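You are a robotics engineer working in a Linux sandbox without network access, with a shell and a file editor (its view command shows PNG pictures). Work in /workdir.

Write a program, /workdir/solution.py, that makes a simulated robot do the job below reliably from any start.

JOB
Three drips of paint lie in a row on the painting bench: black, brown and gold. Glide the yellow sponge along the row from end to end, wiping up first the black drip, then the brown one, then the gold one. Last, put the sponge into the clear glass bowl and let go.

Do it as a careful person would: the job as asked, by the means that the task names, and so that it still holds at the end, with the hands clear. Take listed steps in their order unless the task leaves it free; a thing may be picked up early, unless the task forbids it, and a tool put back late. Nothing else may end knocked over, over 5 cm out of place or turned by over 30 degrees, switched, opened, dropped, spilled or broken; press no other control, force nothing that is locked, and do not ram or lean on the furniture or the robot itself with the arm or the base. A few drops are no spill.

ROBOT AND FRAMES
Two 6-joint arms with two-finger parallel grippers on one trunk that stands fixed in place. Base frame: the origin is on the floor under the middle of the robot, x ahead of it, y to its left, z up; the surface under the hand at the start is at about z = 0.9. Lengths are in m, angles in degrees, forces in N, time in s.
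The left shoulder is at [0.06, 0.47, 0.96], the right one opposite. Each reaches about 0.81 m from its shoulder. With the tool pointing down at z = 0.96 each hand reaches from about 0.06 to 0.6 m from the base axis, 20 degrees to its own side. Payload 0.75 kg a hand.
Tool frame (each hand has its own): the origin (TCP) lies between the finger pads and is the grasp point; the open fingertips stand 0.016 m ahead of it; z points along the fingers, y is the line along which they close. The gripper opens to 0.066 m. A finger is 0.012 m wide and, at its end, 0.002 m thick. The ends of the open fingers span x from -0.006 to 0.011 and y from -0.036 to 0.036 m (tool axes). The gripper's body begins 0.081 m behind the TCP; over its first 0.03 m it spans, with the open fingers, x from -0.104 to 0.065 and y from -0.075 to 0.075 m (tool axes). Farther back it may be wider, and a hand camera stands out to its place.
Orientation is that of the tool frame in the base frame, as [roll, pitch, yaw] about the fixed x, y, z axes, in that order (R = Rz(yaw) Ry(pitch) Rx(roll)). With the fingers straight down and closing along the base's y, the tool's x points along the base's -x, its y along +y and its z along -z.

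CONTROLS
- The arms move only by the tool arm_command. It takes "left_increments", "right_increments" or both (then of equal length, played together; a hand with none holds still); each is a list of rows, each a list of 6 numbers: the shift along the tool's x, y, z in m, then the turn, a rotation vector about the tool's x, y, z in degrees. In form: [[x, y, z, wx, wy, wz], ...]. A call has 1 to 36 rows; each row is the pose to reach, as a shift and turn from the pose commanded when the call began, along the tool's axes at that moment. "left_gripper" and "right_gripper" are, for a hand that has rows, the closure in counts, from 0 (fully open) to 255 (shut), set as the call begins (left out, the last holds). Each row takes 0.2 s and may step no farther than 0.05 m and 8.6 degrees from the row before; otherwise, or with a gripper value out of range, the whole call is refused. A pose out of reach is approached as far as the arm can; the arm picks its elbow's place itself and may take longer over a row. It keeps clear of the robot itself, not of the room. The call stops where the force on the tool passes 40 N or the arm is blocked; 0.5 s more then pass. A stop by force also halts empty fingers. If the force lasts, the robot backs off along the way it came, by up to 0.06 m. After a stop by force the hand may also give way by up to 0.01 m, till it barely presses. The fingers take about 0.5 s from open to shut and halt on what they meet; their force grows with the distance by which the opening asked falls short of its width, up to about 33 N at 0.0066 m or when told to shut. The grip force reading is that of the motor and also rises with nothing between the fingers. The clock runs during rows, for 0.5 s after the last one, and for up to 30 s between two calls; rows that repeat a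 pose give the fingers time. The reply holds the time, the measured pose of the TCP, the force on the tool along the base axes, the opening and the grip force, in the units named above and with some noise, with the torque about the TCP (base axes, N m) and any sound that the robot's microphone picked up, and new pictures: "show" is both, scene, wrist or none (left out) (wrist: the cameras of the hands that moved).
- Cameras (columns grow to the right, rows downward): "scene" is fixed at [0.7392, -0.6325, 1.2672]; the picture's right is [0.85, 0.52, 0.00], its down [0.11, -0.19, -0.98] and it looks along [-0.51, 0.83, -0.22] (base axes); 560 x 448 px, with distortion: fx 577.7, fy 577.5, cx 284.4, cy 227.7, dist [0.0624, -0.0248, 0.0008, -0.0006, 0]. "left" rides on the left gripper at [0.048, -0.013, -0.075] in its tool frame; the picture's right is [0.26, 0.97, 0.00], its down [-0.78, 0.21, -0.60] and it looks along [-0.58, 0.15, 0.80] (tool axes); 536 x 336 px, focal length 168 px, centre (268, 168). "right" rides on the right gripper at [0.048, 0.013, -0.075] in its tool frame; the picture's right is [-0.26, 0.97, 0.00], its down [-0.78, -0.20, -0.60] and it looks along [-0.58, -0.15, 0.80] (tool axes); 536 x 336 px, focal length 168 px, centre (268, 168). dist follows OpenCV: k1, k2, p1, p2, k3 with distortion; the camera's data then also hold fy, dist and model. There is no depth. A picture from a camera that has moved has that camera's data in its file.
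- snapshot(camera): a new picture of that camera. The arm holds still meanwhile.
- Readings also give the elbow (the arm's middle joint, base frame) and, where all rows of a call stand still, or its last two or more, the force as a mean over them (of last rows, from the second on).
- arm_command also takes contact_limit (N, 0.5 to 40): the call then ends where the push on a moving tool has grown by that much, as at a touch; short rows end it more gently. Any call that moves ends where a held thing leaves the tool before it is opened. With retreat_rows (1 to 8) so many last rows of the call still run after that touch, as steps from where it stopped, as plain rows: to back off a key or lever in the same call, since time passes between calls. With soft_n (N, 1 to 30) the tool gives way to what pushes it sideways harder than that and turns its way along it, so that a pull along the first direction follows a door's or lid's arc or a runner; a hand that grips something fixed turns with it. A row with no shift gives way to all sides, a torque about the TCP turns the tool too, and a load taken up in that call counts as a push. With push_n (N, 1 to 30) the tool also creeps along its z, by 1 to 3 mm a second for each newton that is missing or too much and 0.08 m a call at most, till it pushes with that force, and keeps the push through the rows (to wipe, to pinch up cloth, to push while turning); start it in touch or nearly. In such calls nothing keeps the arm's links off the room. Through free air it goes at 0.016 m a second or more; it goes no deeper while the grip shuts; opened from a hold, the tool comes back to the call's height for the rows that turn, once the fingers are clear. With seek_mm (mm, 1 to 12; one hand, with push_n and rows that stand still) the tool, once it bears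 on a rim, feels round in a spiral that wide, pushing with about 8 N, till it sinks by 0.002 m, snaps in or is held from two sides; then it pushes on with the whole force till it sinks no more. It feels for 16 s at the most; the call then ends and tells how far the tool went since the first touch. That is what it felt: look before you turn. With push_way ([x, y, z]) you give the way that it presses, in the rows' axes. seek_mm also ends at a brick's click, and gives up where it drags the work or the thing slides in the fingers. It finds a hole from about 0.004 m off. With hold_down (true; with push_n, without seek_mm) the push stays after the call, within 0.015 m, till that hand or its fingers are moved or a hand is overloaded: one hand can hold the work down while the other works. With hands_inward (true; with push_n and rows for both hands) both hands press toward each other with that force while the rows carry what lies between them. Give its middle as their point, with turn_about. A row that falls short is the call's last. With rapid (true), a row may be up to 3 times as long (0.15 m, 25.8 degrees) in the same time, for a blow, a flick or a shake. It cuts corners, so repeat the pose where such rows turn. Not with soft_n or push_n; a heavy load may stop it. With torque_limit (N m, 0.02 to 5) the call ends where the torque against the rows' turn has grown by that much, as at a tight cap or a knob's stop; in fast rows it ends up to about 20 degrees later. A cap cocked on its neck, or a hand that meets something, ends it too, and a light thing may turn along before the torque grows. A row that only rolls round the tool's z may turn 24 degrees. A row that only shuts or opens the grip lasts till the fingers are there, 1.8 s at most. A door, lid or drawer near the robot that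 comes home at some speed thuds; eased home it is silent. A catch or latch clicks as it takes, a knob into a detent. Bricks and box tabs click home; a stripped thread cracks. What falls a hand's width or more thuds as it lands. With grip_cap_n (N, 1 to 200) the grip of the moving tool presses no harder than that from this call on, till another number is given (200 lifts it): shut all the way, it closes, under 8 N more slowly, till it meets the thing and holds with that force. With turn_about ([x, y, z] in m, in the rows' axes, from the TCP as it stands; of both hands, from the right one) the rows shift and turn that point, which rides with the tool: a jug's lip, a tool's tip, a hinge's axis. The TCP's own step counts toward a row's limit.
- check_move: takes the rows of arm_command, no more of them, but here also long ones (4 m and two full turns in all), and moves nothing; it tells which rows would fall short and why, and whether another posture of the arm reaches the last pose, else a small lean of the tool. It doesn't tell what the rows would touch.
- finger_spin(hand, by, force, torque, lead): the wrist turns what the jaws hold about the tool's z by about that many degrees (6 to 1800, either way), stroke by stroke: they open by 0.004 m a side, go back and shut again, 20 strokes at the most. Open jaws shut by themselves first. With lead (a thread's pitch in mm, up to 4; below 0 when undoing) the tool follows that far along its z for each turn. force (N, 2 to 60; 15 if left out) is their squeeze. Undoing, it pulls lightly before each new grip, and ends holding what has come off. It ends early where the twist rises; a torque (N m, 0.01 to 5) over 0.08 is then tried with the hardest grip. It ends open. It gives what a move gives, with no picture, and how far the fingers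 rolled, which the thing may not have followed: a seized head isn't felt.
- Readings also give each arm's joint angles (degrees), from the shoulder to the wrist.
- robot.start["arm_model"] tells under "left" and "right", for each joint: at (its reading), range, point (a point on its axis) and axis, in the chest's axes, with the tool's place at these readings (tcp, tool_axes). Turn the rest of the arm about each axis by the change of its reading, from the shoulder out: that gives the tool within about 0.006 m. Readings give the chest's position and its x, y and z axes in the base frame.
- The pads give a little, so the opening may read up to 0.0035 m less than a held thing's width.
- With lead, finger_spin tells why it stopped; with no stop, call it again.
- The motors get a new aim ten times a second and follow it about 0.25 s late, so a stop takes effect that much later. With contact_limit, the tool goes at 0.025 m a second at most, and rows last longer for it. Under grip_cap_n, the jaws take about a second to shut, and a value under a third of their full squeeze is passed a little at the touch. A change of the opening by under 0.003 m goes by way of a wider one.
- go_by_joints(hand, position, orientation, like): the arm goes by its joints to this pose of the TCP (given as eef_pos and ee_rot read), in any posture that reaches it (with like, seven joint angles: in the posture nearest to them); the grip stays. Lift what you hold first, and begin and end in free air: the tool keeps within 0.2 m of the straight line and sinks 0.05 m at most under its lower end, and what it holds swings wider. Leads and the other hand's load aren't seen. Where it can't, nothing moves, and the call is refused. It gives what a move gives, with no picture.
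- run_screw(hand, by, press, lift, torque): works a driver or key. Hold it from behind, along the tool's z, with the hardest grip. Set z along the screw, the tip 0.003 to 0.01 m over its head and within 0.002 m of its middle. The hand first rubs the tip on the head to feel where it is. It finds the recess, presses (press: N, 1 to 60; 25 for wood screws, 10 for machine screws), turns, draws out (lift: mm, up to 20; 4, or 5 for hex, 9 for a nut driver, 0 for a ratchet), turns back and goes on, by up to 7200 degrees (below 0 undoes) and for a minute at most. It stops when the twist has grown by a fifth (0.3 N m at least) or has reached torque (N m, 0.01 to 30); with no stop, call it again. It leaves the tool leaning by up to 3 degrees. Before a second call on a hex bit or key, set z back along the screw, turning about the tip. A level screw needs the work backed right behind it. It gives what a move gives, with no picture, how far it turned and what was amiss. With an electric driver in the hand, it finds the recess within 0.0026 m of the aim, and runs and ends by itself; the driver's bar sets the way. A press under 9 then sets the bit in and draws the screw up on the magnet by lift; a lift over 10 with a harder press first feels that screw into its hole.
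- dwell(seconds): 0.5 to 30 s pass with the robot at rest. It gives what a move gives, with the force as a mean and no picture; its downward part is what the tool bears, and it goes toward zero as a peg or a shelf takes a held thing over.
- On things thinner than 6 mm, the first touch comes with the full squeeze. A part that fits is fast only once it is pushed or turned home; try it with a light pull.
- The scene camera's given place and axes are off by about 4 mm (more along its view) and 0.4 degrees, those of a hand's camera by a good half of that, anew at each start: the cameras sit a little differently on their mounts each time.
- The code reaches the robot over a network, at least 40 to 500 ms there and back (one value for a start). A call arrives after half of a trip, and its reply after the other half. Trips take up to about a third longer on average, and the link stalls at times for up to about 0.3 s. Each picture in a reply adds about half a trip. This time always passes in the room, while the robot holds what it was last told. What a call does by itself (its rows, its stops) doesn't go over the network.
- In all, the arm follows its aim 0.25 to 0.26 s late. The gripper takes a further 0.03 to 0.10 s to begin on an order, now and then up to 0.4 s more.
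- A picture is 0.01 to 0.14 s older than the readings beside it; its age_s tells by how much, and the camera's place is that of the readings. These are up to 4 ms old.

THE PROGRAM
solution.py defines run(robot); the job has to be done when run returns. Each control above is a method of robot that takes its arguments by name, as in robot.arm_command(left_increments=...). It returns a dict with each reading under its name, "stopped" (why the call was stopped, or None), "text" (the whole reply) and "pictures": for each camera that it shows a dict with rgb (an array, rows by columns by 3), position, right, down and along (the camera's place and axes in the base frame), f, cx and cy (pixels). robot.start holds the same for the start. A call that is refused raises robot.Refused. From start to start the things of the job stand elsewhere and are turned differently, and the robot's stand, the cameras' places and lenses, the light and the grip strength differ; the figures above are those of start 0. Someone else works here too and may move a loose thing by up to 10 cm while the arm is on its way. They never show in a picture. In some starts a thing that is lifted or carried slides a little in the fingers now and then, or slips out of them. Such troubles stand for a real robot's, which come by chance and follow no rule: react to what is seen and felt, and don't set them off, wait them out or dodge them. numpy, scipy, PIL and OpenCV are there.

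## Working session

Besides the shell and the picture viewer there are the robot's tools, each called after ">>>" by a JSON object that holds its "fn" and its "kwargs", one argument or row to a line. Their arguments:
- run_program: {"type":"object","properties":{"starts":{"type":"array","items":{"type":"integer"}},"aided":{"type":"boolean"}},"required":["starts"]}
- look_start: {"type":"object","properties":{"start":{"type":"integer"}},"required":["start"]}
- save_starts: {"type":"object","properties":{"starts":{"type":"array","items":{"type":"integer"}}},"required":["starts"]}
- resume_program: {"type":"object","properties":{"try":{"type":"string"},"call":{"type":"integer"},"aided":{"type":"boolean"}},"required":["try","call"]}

Start 0 reads:
time_s: 0.0
left_eef_pos: [0.3099, 0.173, 1.1667]
left_ee_rot: [179.6, -0.4, 179.8]
left_contact_force: [-0.5, -0.5, 0.2]
left_wrist_torque: [-0.02, 0.02, 0.02]
left_width: 0.0659
left_grip_force: 0.3
left_joint angles: [49.9, 11.2, 0.0, 54.4, 0.1, 115.0, 49.7]
left_elbow: [0.1338, 0.3791, 1.2439]
right_eef_pos: [0.2738, -0.0983, 1.1671]
right_ee_rot: [-179.5, -0.3, -180.0]
right_contact_force: [0.7, 1.7, 0.1]
right_wrist_torque: [0.03, 0.01, 0.0]
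right_width: 0.0661
right_grip_force: 0.0
right_joint angles: [60.1, 23.5, 0.0, 35.4, 0.0, 121.8, 60.0]
right_elbow: [0.1455, -0.3191, 1.2142]
chest position: [-0.0, 0.0001, 0.9599]
chest axes: [[1.0, -0.0002, 0.0], [0.0002, 1.0, 0.0], [0.0, 0.0, 1.0]]
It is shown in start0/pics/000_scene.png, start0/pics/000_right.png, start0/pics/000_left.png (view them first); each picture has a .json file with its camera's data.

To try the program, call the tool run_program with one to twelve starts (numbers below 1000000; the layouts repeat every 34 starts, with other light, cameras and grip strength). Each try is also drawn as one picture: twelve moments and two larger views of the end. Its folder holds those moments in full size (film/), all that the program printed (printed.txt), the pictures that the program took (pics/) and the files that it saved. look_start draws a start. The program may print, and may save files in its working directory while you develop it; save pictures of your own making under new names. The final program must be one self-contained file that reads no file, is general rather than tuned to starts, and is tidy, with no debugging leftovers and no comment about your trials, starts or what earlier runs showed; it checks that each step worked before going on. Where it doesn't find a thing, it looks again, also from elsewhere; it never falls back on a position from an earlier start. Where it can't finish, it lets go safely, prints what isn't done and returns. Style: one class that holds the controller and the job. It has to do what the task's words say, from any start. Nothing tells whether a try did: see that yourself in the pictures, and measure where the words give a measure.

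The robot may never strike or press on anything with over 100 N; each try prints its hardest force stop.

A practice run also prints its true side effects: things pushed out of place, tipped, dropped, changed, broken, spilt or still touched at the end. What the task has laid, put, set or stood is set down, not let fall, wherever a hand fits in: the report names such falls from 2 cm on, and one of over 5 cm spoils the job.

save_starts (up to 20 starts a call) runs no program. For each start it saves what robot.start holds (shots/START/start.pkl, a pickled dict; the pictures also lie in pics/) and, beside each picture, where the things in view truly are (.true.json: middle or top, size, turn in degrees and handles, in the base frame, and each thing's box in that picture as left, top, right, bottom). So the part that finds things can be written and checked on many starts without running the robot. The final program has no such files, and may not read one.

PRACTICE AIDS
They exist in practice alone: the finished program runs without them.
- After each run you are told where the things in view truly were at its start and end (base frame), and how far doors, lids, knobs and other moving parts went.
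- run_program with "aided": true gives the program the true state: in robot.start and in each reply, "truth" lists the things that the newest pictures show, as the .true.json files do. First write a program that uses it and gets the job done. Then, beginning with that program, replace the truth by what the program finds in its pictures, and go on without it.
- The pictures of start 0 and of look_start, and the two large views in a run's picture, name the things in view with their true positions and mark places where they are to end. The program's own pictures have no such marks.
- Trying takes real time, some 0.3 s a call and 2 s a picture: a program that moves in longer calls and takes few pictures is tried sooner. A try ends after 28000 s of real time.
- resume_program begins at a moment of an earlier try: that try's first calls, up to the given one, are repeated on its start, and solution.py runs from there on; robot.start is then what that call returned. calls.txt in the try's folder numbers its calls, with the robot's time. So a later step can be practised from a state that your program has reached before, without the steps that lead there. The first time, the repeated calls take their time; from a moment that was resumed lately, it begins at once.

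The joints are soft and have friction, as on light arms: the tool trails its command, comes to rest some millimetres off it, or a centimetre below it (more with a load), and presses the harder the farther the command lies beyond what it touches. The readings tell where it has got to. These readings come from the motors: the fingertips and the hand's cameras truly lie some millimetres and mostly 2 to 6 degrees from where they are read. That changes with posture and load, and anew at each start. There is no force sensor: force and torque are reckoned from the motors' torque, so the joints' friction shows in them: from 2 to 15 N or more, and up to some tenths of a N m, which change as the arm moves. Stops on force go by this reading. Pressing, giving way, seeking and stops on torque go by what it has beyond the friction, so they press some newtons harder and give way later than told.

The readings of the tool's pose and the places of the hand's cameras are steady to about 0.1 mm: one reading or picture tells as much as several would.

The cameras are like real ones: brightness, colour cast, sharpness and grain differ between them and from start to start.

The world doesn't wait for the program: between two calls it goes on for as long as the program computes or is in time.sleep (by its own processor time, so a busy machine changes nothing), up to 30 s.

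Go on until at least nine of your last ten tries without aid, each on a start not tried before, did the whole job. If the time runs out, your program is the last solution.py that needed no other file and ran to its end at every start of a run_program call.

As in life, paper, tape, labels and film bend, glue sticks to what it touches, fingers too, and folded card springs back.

```bash
cd /workdir && ls -laR . | head -50 && cat start0/pics/*.json
```

```text
.:
total 16
drwxr-xr-x  4 agent agent 4096 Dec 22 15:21 .
drwxr-xr-x 22 root  root  4096 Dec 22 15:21 ..
drwxr-xr-x  2 agent agent 4096 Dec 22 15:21 pics
drwxr-xr-x  3 agent agent 4096 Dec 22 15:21 start0

./pics:
total 8
drwxr-xr-x 2 agent agent 4096 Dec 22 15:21 .
drwxr-xr-x 4 agent agent 4096 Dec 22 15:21 ..

./start0:
total 12
drwxr-xr-x 3 agent agent 4096 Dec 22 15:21 .
drwxr-xr-x 4 agent agent 4096 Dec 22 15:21 ..
drwxr-xr-x 2 agent agent 4096 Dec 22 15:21 pics

./start0/pics:
total 776
drwxr-xr-x 2 agent agent   4096 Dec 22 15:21 .
drwxr-xr-x 3 agent agent   4096 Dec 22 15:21 ..
-rw-r--r-- 1 agent agent    198 Jan  1  1970 000_left.json
-rw-r--r-- 1 agent agent 229052 Jan  1  1970 000_left.png
-rw-r--r-- 1 agent agent    197 Jan  1  1970 000_right.json
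-rw-r--r-- 1 agent agent 237449 Jan  1  1970 000_right.png
-rw-r--r-- 1 agent agent    277 Jan  1  1970 000_scene.json
-rw-r--r-- 1 agent agent 305481 Jan  1  1970 000_scene.png
{"position": [0.2632, 0.1598, 1.2423], "right": [-0.2541, 0.9671, 0.0096], "down": [0.7814, 0.1994, 0.5913], "along": [0.5699, 0.1577, -0.8064], "f": 168.4, "cx": 268.0, "cy": 168.0, "age_s": 0.041}{"position": [0.226, -0.0851, 1.2421], "right": [0.254, 0.9671, -0.01], "down": [0.7796, -0.1987, 0.5939], "along": [0.5724, -0.1587, -0.8045], "f": 168.4, "cx": 268.0, "cy": 168.0, "age_s": 0.047}{"position": [0.7392, -0.6325, 1.2672], "right": [0.8545, 0.5195, 0.0], "down": [0.1146, -0.1884, -0.9754], "along": [-0.5067, 0.8334, -0.2205], "f": 577.7, "cx": 284.4, "cy": 227.7, "fy": 577.5, "dist": [0.0624, -0.0248, 0.0008, -0.0006, 0], "model": "radial", "age_s": 0.023}
```

View /workdir/start0/pics/000_scene.png

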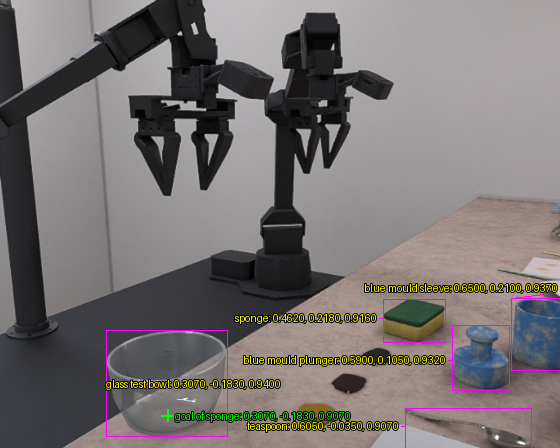

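View /workdir/start0/pics/000_right.png

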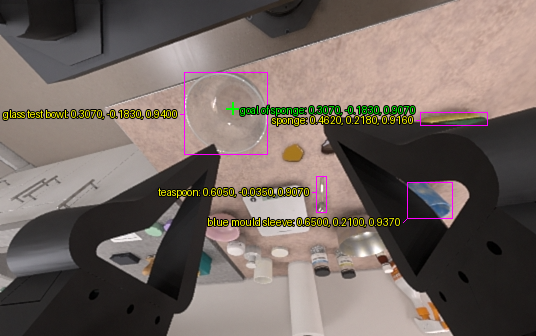

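View /workdir/start0/pics/000_left.png

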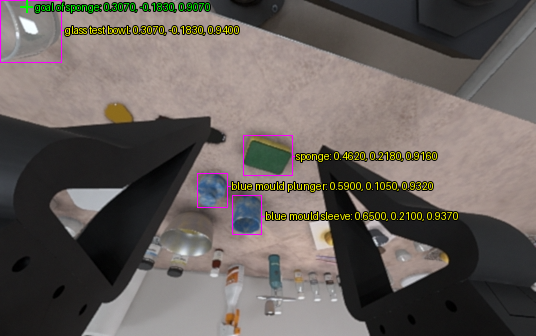

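>>> {"fn": "save_starts", "kwargs": {
  "starts": [0,1,2,3,4,5,6,7,8,9,10,11,12,13,14,15,16,17,18,19]
}}

```text
shots/0: start.pkl, pics/000_scene.true.json, pics/000_right.true.json, pics/000_left.true.json
shots/1: start.pkl, pics/000_scene.true.json, pics/000_right.true.json, pics/000_left.true.json
shots/2: start.pkl, pics/000_scene.true.json, pics/000_right.true.json, pics/000_left.true.json
shots/3: start.pkl, pics/000_scene.true.json, pics/000_right.true.json, pics/000_left.true.json
shots/4: start.pkl, pics/000_scene.true.json, pics/000_right.true.json, pics/000_left.true.json
shots/5: start.pkl, pics/000_scene.true.json, pics/000_right.true.json, pics/000_left.true.json
shots/6: start.pkl, pics/000_scene.true.json, pics/000_right.true.json, pics/000_left.true.json
shots/7: start.pkl, pics/000_scene.true.json, pics/000_right.true.json, pics/000_left.true.json
shots/8: start.pkl, pics/000_scene.true.json, pics/000_right.true.json, pics/000_left.true.json
shots/9: start.pkl, pics/000_scene.true.json, pics/000_right.true.json, pics/000_left.true.json
shots/10: start.pkl, pics/000_scene.true.json, pics/000_right.true.json, pics/000_left.true.json
shots/11: start.pkl, pics/000_scene.true.json, pics/000_right.true.json, pics/000_left.true.json
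shots/12: start.pkl, pics/000_scene.true.json, pics/000_right.true.json, pics/000_left.true.json
shots/13: start.pkl, pics/000_scene.true.json, pics/000_right.true.json, pics/000_left.true.json
shots/14: start.pkl, pics/000_scene.true.json, pics/000_right.true.json, pics/000_left.true.json
shots/15: start.pkl, pics/000_scene.true.json, pics/000_right.true.json, pics/000_left.true.json
shots/16: start.pkl, pics/000_scene.true.json, pics/000_right.true.json, pics/000_left.true.json
shots/17: start.pkl, pics/000_scene.true.json, pics/000_right.true.json, pics/000_left.true.json
shots/18: start.pkl, pics/000_scene.true.json, pics/000_right.true.json, pics/000_left.true.json
shots/19: start.pkl, pics/000_scene.true.json, pics/000_right.true.json, pics/000_left.true.json
```

```bash
cd /workdir && ls shots/0 shots/0/pics; cat shots/0/pics/*.true.json; python3 -c "
import pickle
d=pickle.load(open('shots/0/start.pkl','rb'))
for k,v in d.items():
    if k=='pictures':
        for c,p in v.items(): print(c,{a:(b if a!='rgb' else (b.shape,b.dtype)) for a,b in p.items()})
    else: print(k,repr(v))
"; nproc; free -g; python3 -c "import cv2,scipy,numpy;print(cv2.__version__,scipy.__version__,numpy.__version__)"; pip list 2>/dev/null
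```

```text
shots/0:
pics
start.pkl

shots/0/pics:
000_left.json
000_left.png
000_left.true.json
000_right.json
000_right.png
000_right.true.json
000_scene.json
000_scene.png
000_scene.true.json
{"time_s": 0.0, "things": [{"name": "sponge", "centre": [0.462, 0.218, 0.916], "corners": [[0.497, 0.259, 0.903], [0.437, 0.266, 0.917], [0.427, 0.177, 0.929], [0.487, 0.17, 0.903]], "top_z": 0.932, "box": [243, 135, 292, 175]}, {"name": "glass test bowl", "centre": [0.307, -0.183, 0.94], "size": [0.132, 0.129, 0.08], "yaw": 100.0, "tilt": 0, "foot_top_z": [0.9, 0.98], "box": [0, 0, 61, 62]}, {"name": "blue mould plunger", "centre": [0.59, 0.105, 0.932], "size": [0.068, 0.068, 0.065], "yaw": -90.0, "tilt": 0, "foot_top_z": [0.9, 0.965], "box": [197, 173, 227, 207]}, {"name": "blue mould sleeve", "centre": [0.65, 0.21, 0.937], "size": [0.076, 0.076, 0.075], "yaw": -90.0, "tilt": 0, "foot_top_z": [0.9, 0.975], "box": [232, 195, 261, 234]}, {"name": "teaspoon", "centre": [0.605, -0.035, 0.907], "size": [0.14, 0.029, 0.014], "yaw": -6.0, "tilt": 0, "foot_top_z": [0.9, 0.914], "handles": [[0.586, -0.033, 0.907]]}]}{"time_s": 0.0, "things": [{"name": "sponge", "centre": [0.462, 0.218, 0.916], "corners": [[0.497, 0.259, 0.903], [0.437, 0.266, 0.917], [0.427, 0.177, 0.929], [0.487, 0.17, 0.903]], "top_z": 0.932, "box": [420, 112, 487, 125]}, {"name": "glass test bowl", "centre": [0.307, -0.183, 0.94], "size": [0.132, 0.129, 0.08], "yaw": 100.0, "tilt": 0, "foot_top_z": [0.9, 0.98], "box": [184, 72, 267, 154]}, {"name": "blue mould plunger", "centre": [0.59, 0.105, 0.932], "size": [0.068, 0.068, 0.065], "yaw": -90.0, "tilt": 0, "foot_top_z": [0.9, 0.965]}, {"name": "blue mould sleeve", "centre": [0.65, 0.21, 0.937], "size": [0.076, 0.076, 0.075], "yaw": -90.0, "tilt": 0, "foot_top_z": [0.9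, 0.975], "box": [407, 182, 452, 218]}, {"name": "teaspoon", "centre": [0.605, -0.035, 0.907], "size": [0.14, 0.029, 0.014], "yaw": -6.0, "tilt": 0, "foot_top_z": [0.9, 0.914], "handles": [[0.586, -0.033, 0.907]], "box": [316, 176, 326, 212]}]}{"time_s": 0.0, "things": [{"name": "sponge", "centre": [0.462, 0.218, 0.916], "corners": [[0.497, 0.259, 0.903], [0.437, 0.266, 0.917], [0.427, 0.177, 0.929], [0.487, 0.17, 0.903]], "top_z": 0.932, "box": [383, 299, 445, 342]}, {"name": "glass test bowl", "centre": [0.307, -0.183, 0.94], "size": [0.132, 0.129, 0.08], "yaw": 100.0, "tilt": 0, "foot_top_z": [0.9, 0.98], "box": [106, 330, 227, 436]}, {"name": "blue mould plunger", "centre": [0.59, 0.105, 0.932], "size": [0.068, 0.068, 0.065], "yaw": -90.0, "tilt": 0, "foot_top_z": [0.9, 0.965], "box": [452, 325, 509, 390]}, {"name": "blue mould sleeve", "centre": [0.65, 0.21, 0.937], "size": [0.076, 0.076, 0.075], "yaw": -90.0, "tilt": 0, "foot_top_z": [0.9, 0.975], "box": [511, 298, 575, 370]}, {"name": "teaspoon", "centre": [0.605, -0.035, 0.907], "size": [0.14, 0.029, 0.014], "yaw": -6.0, "tilt": 0, "foot_top_z": [0.9, 0.914], "handles": [[0.586, -0.033, 0.907]], "box": [405, 408, 531, 450]}]}stopped None
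text 'time_s: 0.0\nleft_eef_pos: [0.3099, 0.173, 1.1667]\nleft_ee_rot: [179.6, -0.4, 179.8]\nleft_contact_force: [-0.5, -0.5, 0.2]\nleft_wrist_torque: [-0.02, 0.02, 0.02]\nleft_width: 0.0659\nleft_grip_force: 0.3\nleft_joint angles: [49.9, 11.2, 0.0, 54.4, 0.1, 115.0, 49.7]\nleft_elbow: [0.1338, 0.3791, 1.2439]\nright_eef_pos: [0.2738, -0.0983, 1.1671]\nright_ee_rot: [-179.5, -0.3, -180.0]\nright_contact_force: [0.7, 1.7, 0.1]\nright_wrist_torque: [0.03, 0.01, 0.0]\nright_width: 0.0661\nright_grip_force: 0.0\nright_joint angles: [60.1, 23.5, 0.0, 35.4, 0.0, 121.8, 60.0]\nright_elbow: [0.1455, -0.3191, 1.2142]\nchest position: [-0.0, 0.0001, 0.9599]\nchest axes: [[1.0, -0.0002, 0.0], [0.0002, 1.0, 0.0], [0.0, 0.0, 1.0]]'
time_s 0.0
left_eef_pos [0.3099, 0.173, 1.1667]
left_ee_rot [179.6, -0.4, 179.8]
left_contact_force [-0.5, -0.5, 0.2]
left_wrist_torque [-0.02, 0.02, 0.02]
left_width 0.0659
left_grip_force 0.3
left_joint angles [49.9, 11.2, 0.0, 54.4, 0.1, 115.0, 49.7]
left_elbow [0.1338, 0.3791, 1.2439]
right_eef_pos [0.2738, -0.0983, 1.1671]
right_ee_rot [-179.5, -0.3, -180.0]
right_contact_force [0.7, 1.7, 0.1]
right_wrist_torque [0.03, 0.01, 0.0]
right_width 0.0661
right_grip_force 0.0
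right_joint angles [60.1, 23.5, 0.0, 35.4, 0.0, 121.8, 60.0]
right_elbow [0.1455, -0.3191, 1.2142]
chest position [-0.0, 0.0001, 0.9599]
chest axes [[1.0, -0.0002, 0.0], [0.0002, 1.0, 0.0], [0.0, 0.0, 1.0]]
scene {'position': array([ 0.7392, -0.6325,  1.2672]), 'right': array([0.8545, 0.5195, 0.    ]), 'down': array([ 0.1146, -0.1884, -0.9754]), 'along': array([-0.5067,  0.8334, -0.2205]), 'f': 577.7, 'cx': 284.4, 'cy': 227.7, 'fy': 577.5, 'dist': array([ 0.0624, -0.0248,  0.0008, -0.0006,  0.    ]), 'model': 'radial', 'age_s': 0.023, 'rgb': ((448, 560, 3), dtype('uint8'))}
right {'position': array([ 0.226 , -0.0851,  1.2421]), 'right': array([ 0.254 ,  0.9671, -0.01  ]), 'down': array([ 0.7796, -0.1987,  0.5939]), 'along': array([ 0.5724, -0.1587, -0.8045]), 'f': 168.4, 'cx': 268.0, 'cy': 168.0, 'age_s': 0.047, 'rgb': ((336, 536, 3), dtype('uint8'))}
left {'position': array([0.2632, 0.1598, 1.2423]), 'right': array([-0.2541,  0.9671,  0.0096]), 'down': array([0.7814, 0.1994, 0.5913]), 'along': array([ 0.5699,  0.1577, -0.8064]), 'f': 168.4, 'cx': 268.0, 'cy': 168.0, 'age_s': 0.041, 'rgb': ((336, 536, 3), dtype('uint8'))}
arm_model {'left': {'at': [49.86, 11.22, 0.0, 54.42, 0.1, 114.96, 49.69], 'range': [[-175.0, 175.0], [-104.0, 70.0], [0.0, 0.0], [2.0, 178.0], [-175.0, 175.0], [-105.0, 126.0], [-175.0, 175.0]], 'point': [[0.06, 0.47, -0.048], [0.06, 0.47, 0.0], [0.06, 0.47, 0.0], [0.1353, 0.3807, 0.2827], [0.2527, 0.2414, 0.3652], [0.3115, 0.1718, 0.4064], [0.3106, 0.1725, 0.3017]], 'axis': [[0.0, 0.0, -1.0], [0.7645, 0.6447, 0.0], [0.0, 0.0, 0.0], [0.7645, 0.6447, 0.0], [-0.5872, 0.6964, -0.4125], [0.765, 0.6441, -0.0017], [0.008, -0.0069, 0.9999]], 'slides': [False, False, False, False, False, False, False], 'tcp': [0.3099, 0.1732, 0.2067], 'tool_axes': [[-1.0, 0.0029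, 0.0072], [0.0029, 1.0, 0.0069], [-0.0072, 0.0069, -1.0]]}, 'right': {'at': [60.13, 23.46, 0.0, 35.36, -0.01, 121.8, 60.03], 'range': [[-175.0, 175.0], [-104.0, 70.0], [0.0, 0.0], [2.0, 178.0], [-175.0, 175.0], [-105.0, 126.0], [-175.0, 175.0]], 'point': [[0.06, -0.47, -0.0481], [0.06, -0.47, 0.0], [0.06, -0.47, 0.0], [0.1467, -0.3191, 0.2515], [0.2319, -0.1707, 0.3551], [0.2745, -0.0965, 0.4068], [0.2739, -0.0975, 0.3021]], 'axis': [[0.0, 0.0, 1.0], [-0.8672, 0.498, 0.0], [0.0, 0.0, 0.0], [-0.8672, 0.498, 0.0], [0.426, 0.7419, 0.5177], [-0.8672, 0.498, -0.0001], [-0.0053, -0.0095, -0.9999]], 'slides': [False, False, False, False, False, False, False], 'tcp': [0.2735, -0.0984, 0.2071], 'tool_axes': [[-1.0, -0.0009, 0.0045], [-0.0009, 1.0, -0.0094], [-0.0045, -0.0095, -0.9999]]}}
2
               total        used        free      shared  buff/cache   available
Mem:               3           0           3           0           0           3
Swap:              0           0           0
4.12.0 1.16.1 2.3.5
```

>>> {"fn": "save_starts", "kwargs": {
  "starts": [20,21,22,23,24,25,26,27,28,29,30,31,32,33,34,35,36,37,38,39]
}}

```text
shots/20: start.pkl, pics/000_scene.true.json, pics/000_right.true.json, pics/000_left.true.json
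shots/21: start.pkl, pics/000_scene.true.json, pics/000_right.true.json, pics/000_left.true.json
shots/22: start.pkl, pics/000_scene.true.json, pics/000_right.true.json, pics/000_left.true.json
shots/23: start.pkl, pics/000_scene.true.json, pics/000_right.true.json, pics/000_left.true.json
shots/24: start.pkl, pics/000_scene.true.json, pics/000_right.true.json, pics/000_left.true.json
shots/25: start.pkl, pics/000_scene.true.json, pics/000_right.true.json, pics/000_left.true.json
shots/26: start.pkl, pics/000_scene.true.json, pics/000_right.true.json, pics/000_left.true.json
shots/27: start.pkl, pics/000_scene.true.json, pics/000_right.true.json, pics/000_left.true.json
shots/28: start.pkl, pics/000_scene.true.json, pics/000_right.true.json, pics/000_left.true.json
shots/29: start.pkl, pics/000_scene.true.json, pics/000_right.true.json, pics/000_left.true.json
shots/30: start.pkl, pics/000_scene.true.json, pics/000_right.true.json, pics/000_left.true.json
shots/31: start.pkl, pics/000_scene.true.json, pics/000_right.true.json, pics/000_left.true.json
shots/32: start.pkl, pics/000_scene.true.json, pics/000_right.true.json, pics/000_left.true.json
shots/33: start.pkl, pics/000_scene.true.json, pics/000_right.true.json, pics/000_left.true.json
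shots/34: start.pkl, pics/000_scene.true.json, pics/000_right.true.json, pics/000_left.true.json
shots/35: start.pkl, pics/000_scene.true.json, pics/000_right.true.json, pics/000_left.true.json
shots/36: start.pkl, pics/000_scene.true.json, pics/000_right.true.json, pics/000_left.true.json
shots/37: start.pkl, pics/000_scene.true.json, pics/000_right.true.json, pics/000_left.true.json
shots/38: start.pkl, pics/000_scene.true.json, pics/000_right.true.json, pics/000_left.true.json
shots/39: start.pkl, pics/000_scene.true.json, pics/000_right.true.json, pics/000_left.true.json
```

```bash
cd /workdir && mkdir -p dev out && cat > dev/common.py <<'E'
import pickle, json, glob, numpy as np, cv2
def load(s):
    d=pickle.load(open(f'/workdir/shots/{s}/start.pkl','rb'))
    th={}
    for f in glob.glob(f'/workdir/shots/{s}/pics/*.true.json'):
        for t in json.load(open(f))['things']: th[t['name']]=t
    return d,th
def sheet(ims,cols,path,scale=1):
    h=max(i.shape[0] for i in ims); w=max(i.shape[1] for i in ims)
    rows=(len(ims)+cols-1)//cols
    S=np.zeros((rows*h,cols*w,3),np.uint8)
    for k,i in enumerate(ims):
        if i.ndim==2: i=np.dstack([i]*3)
        S[k//cols*h:k//cols*h+i.shape[0],k%cols*w:k%cols*w+i.shape[1]]=i
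    if scale!=1: S=cv2.resize(S,None,fx=scale,fy=scale,interpolation=cv2.INTER_AREA if scale<1 else cv2.INTER_CUBIC)
    cv2.imwrite(path,S[...,::-1])
def label(i,t):
    i=np.ascontiguousarray(i).copy(); cv2.putText(i,str(t),(5,22),0,0.7,(255,0,255),2); return i
E
cd dev && python3 -c "
from common import *
for s in range(40):
    d,th=load(s)
    p=d['pictures']['scene']
    print(s,'cam',p['position'],p['along'],p['f'],p['rgb'].shape,'L',d['left_eef_pos'],'R',d['right_eef_pos'],d['chest position'], d['pictures']['left']['f'])
    for n,t in th.items(): print('    ',n,t['centre'],t.get('size',t.get('corners')),t.get('yaw'))
for a in range(0,36,12):
    sheet([label(load(s)[0]['pictures']['scene']['rgb'],s) for s in range(a,a+12)],4,f'../out/scene{a}.png',0.9)
" | cut -c1-200 | head -150
```

```text
0 cam [ 0.7392 -0.6325  1.2672] [-0.5067  0.8334 -0.2205] 577.7 (448, 560, 3) L [0.3099, 0.173, 1.1667] R [0.2738, -0.0983, 1.1671] [-0.0, 0.0001, 0.9599] 168.4
     sponge [0.462, 0.218, 0.916] [[0.497, 0.259, 0.903], [0.437, 0.266, 0.917], [0.427, 0.177, 0.929], [0.487, 0.17, 0.903]] None
     glass test bowl [0.307, -0.183, 0.94] [0.132, 0.129, 0.08] 100.0
     blue mould plunger [0.59, 0.105, 0.932] [0.068, 0.068, 0.065] -90.0
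     blue mould sleeve [0.65, 0.21, 0.937] [0.076, 0.076, 0.075] -90.0
     teaspoon [0.605, -0.035, 0.907] [0.14, 0.029, 0.014] -6.0
1 cam [ 0.3571 -0.9073  1.2859] [-0.0117  0.969  -0.2466] 582.9 (448, 560, 3) L [0.2643, 0.121, 1.1675] R [0.2632, -0.122, 1.1666] [-0.0, 0.0, 0.9599] 168.4
     sponge [0.339, 0.24, 0.916] [[0.393, 0.247, 0.903], [0.353, 0.292, 0.917], [0.286, 0.233, 0.929], [0.325, 0.188, 0.917]] None
     glass test bowl [0.433, -0.32, 0.94] [0.132, 0.129, 0.08] 168.0
     kitchen scale tare button [0.564, -0.225, 0.919] None None
     blue mould plunger [0.59, 0.105, 0.932] [0.068, 0.068, 0.065] -90.0
2 cam [ 0.7515 -0.8317  1.3856] [-0.4793  0.8076 -0.3436] 601.1 (448, 560, 3) L [0.3057, 0.1789, 1.1674] R [0.3005, -0.4699, 1.1583] [-0.0, 0.0001, 0.9603] 168.4
     sponge [0.49, 0.38, 0.916] [[0.544, 0.387, 0.903], [0.504, 0.432, 0.917], [0.437, 0.373, 0.929], [0.476, 0.328, 0.917]] None
     glass test bowl [0.43, -0.193, 0.94] [0.132, 0.129, 0.08] 24.0
     blue mould plunger [0.64, 0.155, 0.932] [0.068, 0.068, 0.065] -90.0
     shower steamer [0.68, -0.475, 0.921] [0.056, 0.056, 0.022] -90.0
3 cam [-0.3446  0.5525  1.3269] [ 0.7388 -0.611  -0.2843] 601.1 (448, 560, 3) L [0.294, 0.1983, 1.1668] R [0.3005, -0.4702, 1.1585] [0.0001, 0.0, 0.96] 168.4
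     sponge [0.346, 0.296, 0.916] [[0.388, 0.33, 0.917], [0.33, 0.348, 0.903], [0.304, 0.262, 0.903], [0.362, 0.244, 0.903]] None
     glass test bowl [0.368, -0.177, 0.94] [0.132, 0.129, 0.08] 14.0
     blue mould plunger [0.59, 0.205, 0.932] [0.068, 0.068, 0.065] -90.0
     shower steamer [0.63, -0.425, 0.921] [0.056, 0.056, 0.022] -90.0
     blue mould sleeve [0.65, 0.31, 0.937] [0.076, 0.076, 0.075] -90.0
     teaspoon [0.605, 0.065, 0.907] [0.14, 0.029, 0.014] -6.0
4 cam [ 0.9017 -0.7051  1.2796] [-0.6644  0.7019 -0.2568] 535.7 (448, 560, 3) L [0.2686, 0.1108, 1.1666] R [0.2735, -0.0973, 1.1667] [-0.0001, -0.0001, 0.96] 168.4
     sponge [0.395, 0.254, 0.916] [[0.446, 0.272, 0.903], [0.359, 0.294, 0.917], [0.344, 0.236, 0.903], [0.431, 0.214, 0.903]] None
     glass test bowl [0.462, -0.312, 0.94] [0.132, 0.129, 0.08] 117.0
     kitchen scale tare button [0.614, -0.225, 0.919] None None
     blue mould plunger [0.64, 0.105, 0.932] [0.068, 0.068, 0.065] -90.0
5 cam [ 0.9819 -0.5491  1.4329] [-0.6445  0.6016 -0.4719] 517.8 (448, 560, 3) L [0.308, 0.1761, 1.1672] R [0.2735, -0.0972, 1.1665] [-0.0001, 0.0, 0.9599] 168.4
     sponge [0.589, 0.321, 0.916] [[0.639, 0.3, 0.903], [0.589, 0.375, 0.903], [0.539, 0.342, 0.903], [0.589, 0.267, 0.917]] None
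     glass test bowl [0.471, -0.233, 0.94] [0.132, 0.129, 0.08] -39.0
6 cam [0.9583 0.6822 1.3365] [-0.7115 -0.6576 -0.2475] 485.5 (448, 560, 3) L [0.3006, 0.4699, 1.1641] R [0.2918, -0.2011, 1.1675] [0.0001, 0.0001, 0.96] 168.4
     sponge [0.351, 0.188, 0.916] [[0.402, 0.171, 0.903], [0.347, 0.242, 0.903], [0.3, 0.204, 0.917], [0.355, 0.134, 0.929]] None
     glass test bowl [0.402, -0.381, 0.94] [0.132, 0.129, 0.08] 150.0
     kitchen scale tare button [0.564, -0.275, 0.919] None None
     mint green paintbrush [0.587, 0.555, 0.904] [0.166, 0.007, 0.007] -12.0
     kitchen scale [0.65, -0.22, 0.909] [0.17, 0.22, 0.018] -90.0
     teaspoon [0.605, -0.085, 0.907] [0.14, 0.029, 0.014] -6.0
7 cam [ 0.67   -0.8626  1.2778] [-0.3791  0.8877 -0.2612] 516.3 (448, 560, 3) L [0.2617, 0.6485, 1.158] R [0.2678, -0.1111, 1.167] [0.0001, 0.0001, 0.96] 168.4
     sponge [0.526, 0.282, 0.916] [[0.57, 0.25, 0.903], [0.539, 0.334, 0.903], [0.483, 0.314, 0.917], [0.513, 0.23, 0.929]] None
     glass test bowl [0.479, -0.341, 0.94] [0.132, 0.129, 0.08] 160.0
     kitchen scale tare button [0.614, -0.225, 0.919] None None
8 cam [ 0.8751 -0.6645  1.4485] [-0.6626  0.6101 -0.4344] 557.7 (448, 560, 3) L [0.3025, 0.1852, 1.1667] R [0.3006, -0.4702, 1.1585] [0.0, -0.0, 0.96] 168.4
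     sponge [0.37, 0.371, 0.916] [[0.411, 0.336, 0.903], [0.387, 0.422, 0.917], [0.329, 0.406, 0.903], [0.353, 0.32, 0.903]] None
     glass test bowl [0.368, -0.232, 0.94] [0.132, 0.129, 0.08] -100.0
     blue mould plunger [0.59, 0.205, 0.932] [0.068, 0.068, 0.065] -90.0
     shower steamer [0.63, -0.425, 0.921] [0.056, 0.056, 0.022] -90.0
     teaspoon [0.605, 0.065, 0.907] [0.14, 0.029, 0.014] -6.0
     blue mould sleeve [0.65, 0.31, 0.937] [0.076, 0.076, 0.075] -90.0
9 cam [0.9943 0.5409 1.3384] [-0.8245 -0.5073 -0.2509] 468.8 (448, 560, 3) L [0.3007, 0.4699, 1.1645] R [0.3093, -0.1734, 1.1671] [-0.0001, -0.0001, 0.9601] 168.4
     sponge [0.285, 0.113, 0.916] [[0.333, 0.137, 0.917], [0.281, 0.167, 0.903], [0.237, 0.088, 0.903], [0.289, 0.059, 0.903]] None
     glass test bowl [0.331, -0.284, 0.94] [0.132, 0.129, 0.08] 150.0
     kitchen scale tare button [0.564, -0.275, 0.919] None None
     mint green paintbrush [0.587, 0.555, 0.904] [0.166, 0.007, 0.007] -12.0
     teaspoon [0.605, -0.085, 0.907] [0.14, 0.029, 0.014] -6.0
     kitchen scale [0.65, -0.22, 0.909] [0.17, 0.22, 0.018] -90.0
     blue mould plunger [0.59, 0.055, 0.932] [0.068, 0.068, 0.065] -90.0
10 cam [1.0643 0.5886 1.392 ] [-0.7778 -0.5536 -0.2977] 459.5 (448, 560, 3) L [0.3001, 0.4705, 1.1631] R [0.2573, -0.1336, 1.1664] [-0.0002, 0.0001, 0.96] 168.4
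     sponge [0.375, 0.096, 0.916] [[0.429, 0.097, 0.903], [0.353, 0.145, 0.917], [0.321, 0.095, 0.903], [0.397, 0.047, 0.903]] None
     glass test bowl [0.487, -0.303, 0.94] [0.132, 0.129, 0.08] -101.0
     kitchen scale tare button [0.614, -0.225, 0.919] None None
     mint green paintbrush [0.637, 0.605, 0.904] [0.166, 0.007, 0.007] -12.0
11 cam [0.8431 0.6221 1.4369] [-0.6416 -0.6312 -0.4358] 544.1 (448, 560, 3) L [0.2923, 0.2015, 1.1676] R [0.3006, -0.4698, 1.1579] [0.0001, -0.0, 0.96] 168.4
     sponge [0.361, 0.352, 0.916] [[0.415, 0.348, 0.929], [0.385, 0.4, 0.903], [0.307, 0.356, 0.903], [0.337, 0.304, 0.903]] None
     glass test bowl [0.36, -0.165, 0.94] [0.132, 0.129, 0.08] -126.0
     blue mould plunger [0.59, 0.205, 0.932] [0.068, 0.068, 0.065] -90.0
     shower steamer [0.63, -0.425, 0.921] [0.056, 0.056, 0.022] -90.0
     blue mould sleeve [0.65, 0.31, 0.937] [0.076, 0.076, 0.075] -90.0
     teaspoon [0.605, 0.065, 0.907] [0.14, 0.029, 0.014] -6.0
12 cam [ 0.6836 -0.7784  1.3069] [-0.3898  0.8747 -0.2881] 567.2 (448, 560, 3) L [0.2722, 0.1028, 1.1664] R [0.2658, -0.1168, 1.1667] [0.0001, -0.0001, 0.9599] 168.4
     sponge [0.478, 0.314, 0.916] [[0.512, 0.272, 0.903], [0.504, 0.361, 0.903], [0.444, 0.356, 0.917], [0.453, 0.266, 0.929]] None
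     glass test bowl [0.322, -0.305, 0.94] [0.132, 0.129, 0.08] -6.0
     blue mould plunger [0.59, 0.105, 0.932] [0.068, 0.068, 0.065] -90.0
     kitchen scale tare button [0.564, -0.225, 0.919] None None
13 cam [0.3294 0.8269 1.431 ] [-0.0809 -0.8718 -0.483 ] 471.0 (448, 560, 3) L [0.2958, 0.1951, 1.1674] R [0.2741, -0.0951, 1.167] [-0.0001, -0.0001, 0.9599] 168.4
     sponge [0.373, 0.339, 0.916] [[0.422, 0.362, 0.929], [0.371, 0.393, 0.917], [0.324, 0.316, 0.903], [0.375, 0.285, 0.917]] None
     glass test bowl [0.313, -0.235, 0.94] [0.132, 0.129, 0.08] 97.0
     blue mould plunger [0.59, 0.155, 0.932] [0.068, 0.068, 0.065] -90.0
     kitchen scale tare button [0.564, -0.175, 0.919] None None
     blue mould sleeve [0.65, 0.26, 0.937] [0.076, 0.076, 0.075] -90.0
14 cam [0.6442 0.6708 1.2428] [-0.4958 -0.8422 -0.2116] 588.6 (448, 560, 3) L [0.2662, 0.1167, 1.1669] R [0.2768, -0.0881, 1.1661] [-0.0001, 0.0001, 0.9599] 168.4
     sponge [0.321, 0.199, 0.916] [[0.368, 0.226, 0.903], [0.278, 0.232, 0.903], [0.274, 0.172, 0.917], [0.364, 0.166, 0.929]] None
     glass test bowl [0.388, -0.218, 0.94] [0.132, 0.129, 0.08] 15.0
     kitchen scale tare button [0.564, -0.175, 0.919] None None
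     blue mould plunger [0.59, 0.155, 0.932] [0.068, 0.068, 0.065] -90.0
     teaspoon [0.605, 0.015, 0.907] [0.14, 0.029, 0.014] -6.0
15 cam [ 0.7815 -0.8035  1.3976] [-0.5184  0.7292 -0.4467] 553.6 (448, 560, 3) L [0.301, 0.4703, 1.1638] R [0.2554, -0.1385, 1.1673] [-0.0, -0.0001, 0.96] 168.4
     sponge [0.372, 0.213, 0.916] [[0.405, 0.17, 0.903], [0.399, 0.26, 0.903], [0.339, 0.256, 0.903], [0.345, 0.166, 0.917]] None
     glass test bowl [0.435, -0.377, 0.94] [0.132, 0.129, 0.08] -111.0
     mint green paintbrush [0.637, 0.555, 0.904] [0.166, 0.007, 0.007] -12.0
16 cam [1.069  0.3227 1.4088] [-0.821  -0.3949 -0.4123] 547.8 (448, 560, 3) L [0.3065, 0.179, 1.1675] R [0.2738, -0.0968, 1.1669] [-0.0, -0.0, 0.96] 168.4
     sponge [0.481, 0.275, 0.916] [[0.532, 0.258, 0.917], [0.477, 0.329, 0.903], [0.43, 0.292, 0.917], [0.485, 0.221, 0.929]] None
     glass test bowl [0.426, -0.284, 0.94] [0.132, 0.129, 0.08] -93.0
     blue mould plunger [0.64, 0.155, 0.932] [0.068, 0.068, 0.065] -90.0
     kitchen scale tare button [0.614, -0.175, 0.919] None None
17 cam [1.0588 0.3936 1.424 ] [-0.8014 -0.4222 -0.4237] 526.2 (448, 560, 3) L [0.2673, 0.1135, 1.1666] R [0.2778, -0.0858, 1.1669] [-0.0001, -0.0, 0.9601] 168.4
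     sponge [0.454, 0.348, 0.916] [[0.505, 0.366, 0.903], [0.418, 0.388, 0.917], [0.403, 0.33, 0.903], [0.49, 0.308, 0.903]] None
     glass test bowl [0.412, -0.284, 0.94] [0.132, 0.129, 0.08] 170.0
     kitchen scale tare button [0.614, -0.175, 0.919] None None
     blue mould plunger [0.64, 0.155, 0.932] [0.068, 0.068, 0.065] -90.0
18 cam [0.5824 1.2044 1.5459] [-0.2603 -0.902  -0.3445] 601.1 (448, 560, 3) L [0.3007, 0.47, 1.1632] R [0.2922, -0.2008, 1.1672] [-0.0, -0.0001, 0.9601] 168.4
     sponge [0.345, 0.217, 0.916] [[0.39, 0.188, 0.903], [0.389, 0.248, 0.903], [0.3, 0.246, 0.917], [0.301, 0.186, 0.903]] None
     glass test bowl [0.361, -0.349, 0.94] [0.132, 0.129, 0.08] 76.0
     mint green paintbrush [0.587, 0.505, 0.904] [0.166, 0.007, 0.007] -12.0
     teaspoon [0.605, -0.135, 0.907] [0.14, 0.029, 0.014] -6.0
     blue mould plunger [0.59, 0.005, 0.932] [0.068, 0.068, 0.065] -90.0
     kitchen scale [0.65, -0.27, 0.909] [0.17, 0.22, 0.018] -90.0
19 cam [1.0475 0.4338 1.3487] [-0.7894 -0.532  -0.3062] 485.0 (448, 560, 3) L [0.2731, 0.0999, 1.1669] R [0.2704, -0.1058, 1.1661] [-0.0001, -0.0001, 0.9601] 168.4
     sponge [0.372, 0.267, 0.916] [[0.425, 0.255, 0.929], [0.403, 0.311, 0.903], [0.32, 0.279, 0.903], [0.341, 0.223, 0.903]] None
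     glass test bowl [0.481, -0.347, 0.94] [0.132, 0.129, 0.08] 96.0
     blue mould plunger [0.64, 0.105, 0.932] [0.068, 0.068, 0.065] -90.0
     kitchen scale tare button [0.614, -0.225, 0.919] None None
20 cam [0.6334 1.2434 1.3728] [-0.3013 -0.9271 -0.2231] 601.1 (448, 560, 3) L [0.3006, 0.4701, 1.166] R [0.2547, -0.1392, 1.1675] [-0.0, 0.0001, 0.9599] 168.4
     sponge [0.328, 0.255, 0.916] [[0.38, 0.24, 0.903], [0.362, 0.297, 0.917], [0.276, 0.27, 0.929], [0.294, 0.213, 0.903]] None
     glass test bowl [0.361, -0.345, 0.94] [0.132, 0.129, 0.08] -142.0
     kitchen scale tare button [0.564, -0.225, 0.919] None None
     mint green paintbrush [0.587, 0.605, 0.904] [0.166, 0.007, 0.007] -12.0
21 cam [0.1815 0.7267 1.4065] [ 0.154  -0.8952 -0.4182] 493.6 (448, 560, 3) L [0.2651, 0.1182, 1.1662] R [0.2726, -0.0998, 1.167] [-0.0, 0.0001, 0.9599] 168.4
     sponge [0.29, 0.205, 0.916] [[0.337, 0.232, 0.903], [0.247, 0.238, 0.903], [0.243, 0.178, 0.917], [0.333, 0.172, 0.929]] None
     glass test bowl [0.387, -0.269, 0.94] [0.132, 0.129, 0.08] 26.0
     blue mould plunger [0.59, 0.105, 0.932] [0.068, 0.068, 0.065] -90.0
     kitchen scale tare button [0.564, -0.225, 0.919] None None
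     teaspoon [0.605, -0.035, 0.907] [0.14, 0.029, 0.014] -6.0
22 cam [ 0.9009 -0.5978  1.4058] [-0.7481  0.5595 -0.3568] 514.9 (448, 560, 3) L [0.3065, 0.1774, 1.1669] R [0.3008, -0.4697, 1.1582] [0.0001, 0.0, 0.96] 168.4
     sponge [0.329, 0.201, 0.916] [[0.382, 0.19, 0.917], [0.359, 0.246, 0.903], [0.276, 0.212, 0.903], [0.299, 0.156, 0.903]] None
     glass test bowl [0.353, -0.124, 0.94] [0.132, 0.129, 0.08] -84.0
     blue mould plunger [0.59, 0.205, 0.932] [0.068, 0.068, 0.065] -90.0
     shower steamer [0.63, -0.425, 0.921] [0.056, 0.056, 0.022] -90.0
     teaspoon [0.605, 0.065, 0.907] [0.14, 0.029, 0.014] -6.0
     blue mould sleeve [0.65, 0.31, 0.937] [0.076, 0.076, 0.075] -90.0
23 cam [ 0.6366 -0.8071  1.3998] [-0.3551  0.818  -0.4526] 524.4 (448, 560, 3) L [0.3076, 0.176, 1.1669] R [0.2666, -0.1136, 1.1668] [-0.0, 0.0002, 0.96] 168.4
     sponge [0.469, 0.351, 0.916] [[0.507, 0.312, 0.917], [0.49, 0.401, 0.929], [0.431, 0.39, 0.917], [0.448, 0.301, 0.903]] None
     glass test bowl [0.495, -0.31, 0.94] [0.132, 0.129, 0.08] 83.0
     blue mould plunger [0.64, 0.155, 0.932] [0.068, 0.068, 0.065] -90.0
     kitchen scale tare button [0.614, -0.175, 0.919] None None
24 cam [0.6913 1.243  1.3793] [-0.305  -0.9242 -0.2299] 601.1 (448, 560, 3) L [0.3005, 0.47, 1.1637] R [0.2627, -0.1219, 1.1669] [0.0, 0.0, 0.9602] 168.4
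     sponge [0.381, 0.256, 0.916] [[0.428, 0.229, 0.903], [0.388, 0.309, 0.903], [0.334, 0.283, 0.917], [0.374, 0.203, 0.929]] None
     glass test bowl [0.422, -0.335, 0.94] [0.132, 0.129, 0.08] -152.0
     mint green paintbrush [0.587, 0.555, 0.904] [0.166, 0.007, 0.007] -12.0
     blue mould plunger [0.59, 0.055, 0.932] [0.068, 0.068, 0.065] -90.0
     teaspoon [0.605, -0.085, 0.907] [0.14, 0.029, 0.014] -6.0
25 cam [0.6668 1.1194 1.3388] [-0.299  -0.9239 -0.239 ] 601.1 (448, 560, 3) L [0.3074, 0.1779, 1.1676] R [0.3005, -0.4704, 1.1582] [0.0, 0.0, 0.9599] 168.4
     sponge [0.483, 0.3, 0.916] [[0.532, 0.277, 0.929], [0.523, 0.336, 0.903], [0.434, 0.323, 0.903], [0.443, 0.264, 0.917]] None
     glass test bowl [0.302, -0.182, 0.94] [0.132, 0.129, 0.08] -87.0
     blue mould plunger [0.59, 0.205, 0.932] [0.068, 0.068, 0.065] -90.0
     shower steamer [0.63, -0.425, 0.921] [0.056, 0.056, 0.022] -90.0
     teaspoon [0.605, 0.065, 0.907] [0.14, 0.029, 0.014] -6.0
     blue mould sleeve [0.65, 0.31, 0.937] [0.076, 0.076, 0.075] -90.0
26 cam [1.0792 0.7564 1.482 ] [-0.7347 -0.5569 -0.3874] 439.5 (448, 560, 3) L [0.2768, 0.6297, 1.162] R [0.2595, -0.129, 1.1671] [-0.0002, -0.0001, 0.9599] 168.4
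     sponge [0.537, 0.265, 0.916] [[0.59, 0.273, 0.903], [0.509, 0.311, 0.903], [0.484, 0.256, 0.917], [0.565, 0.219, 0.929]] None
```

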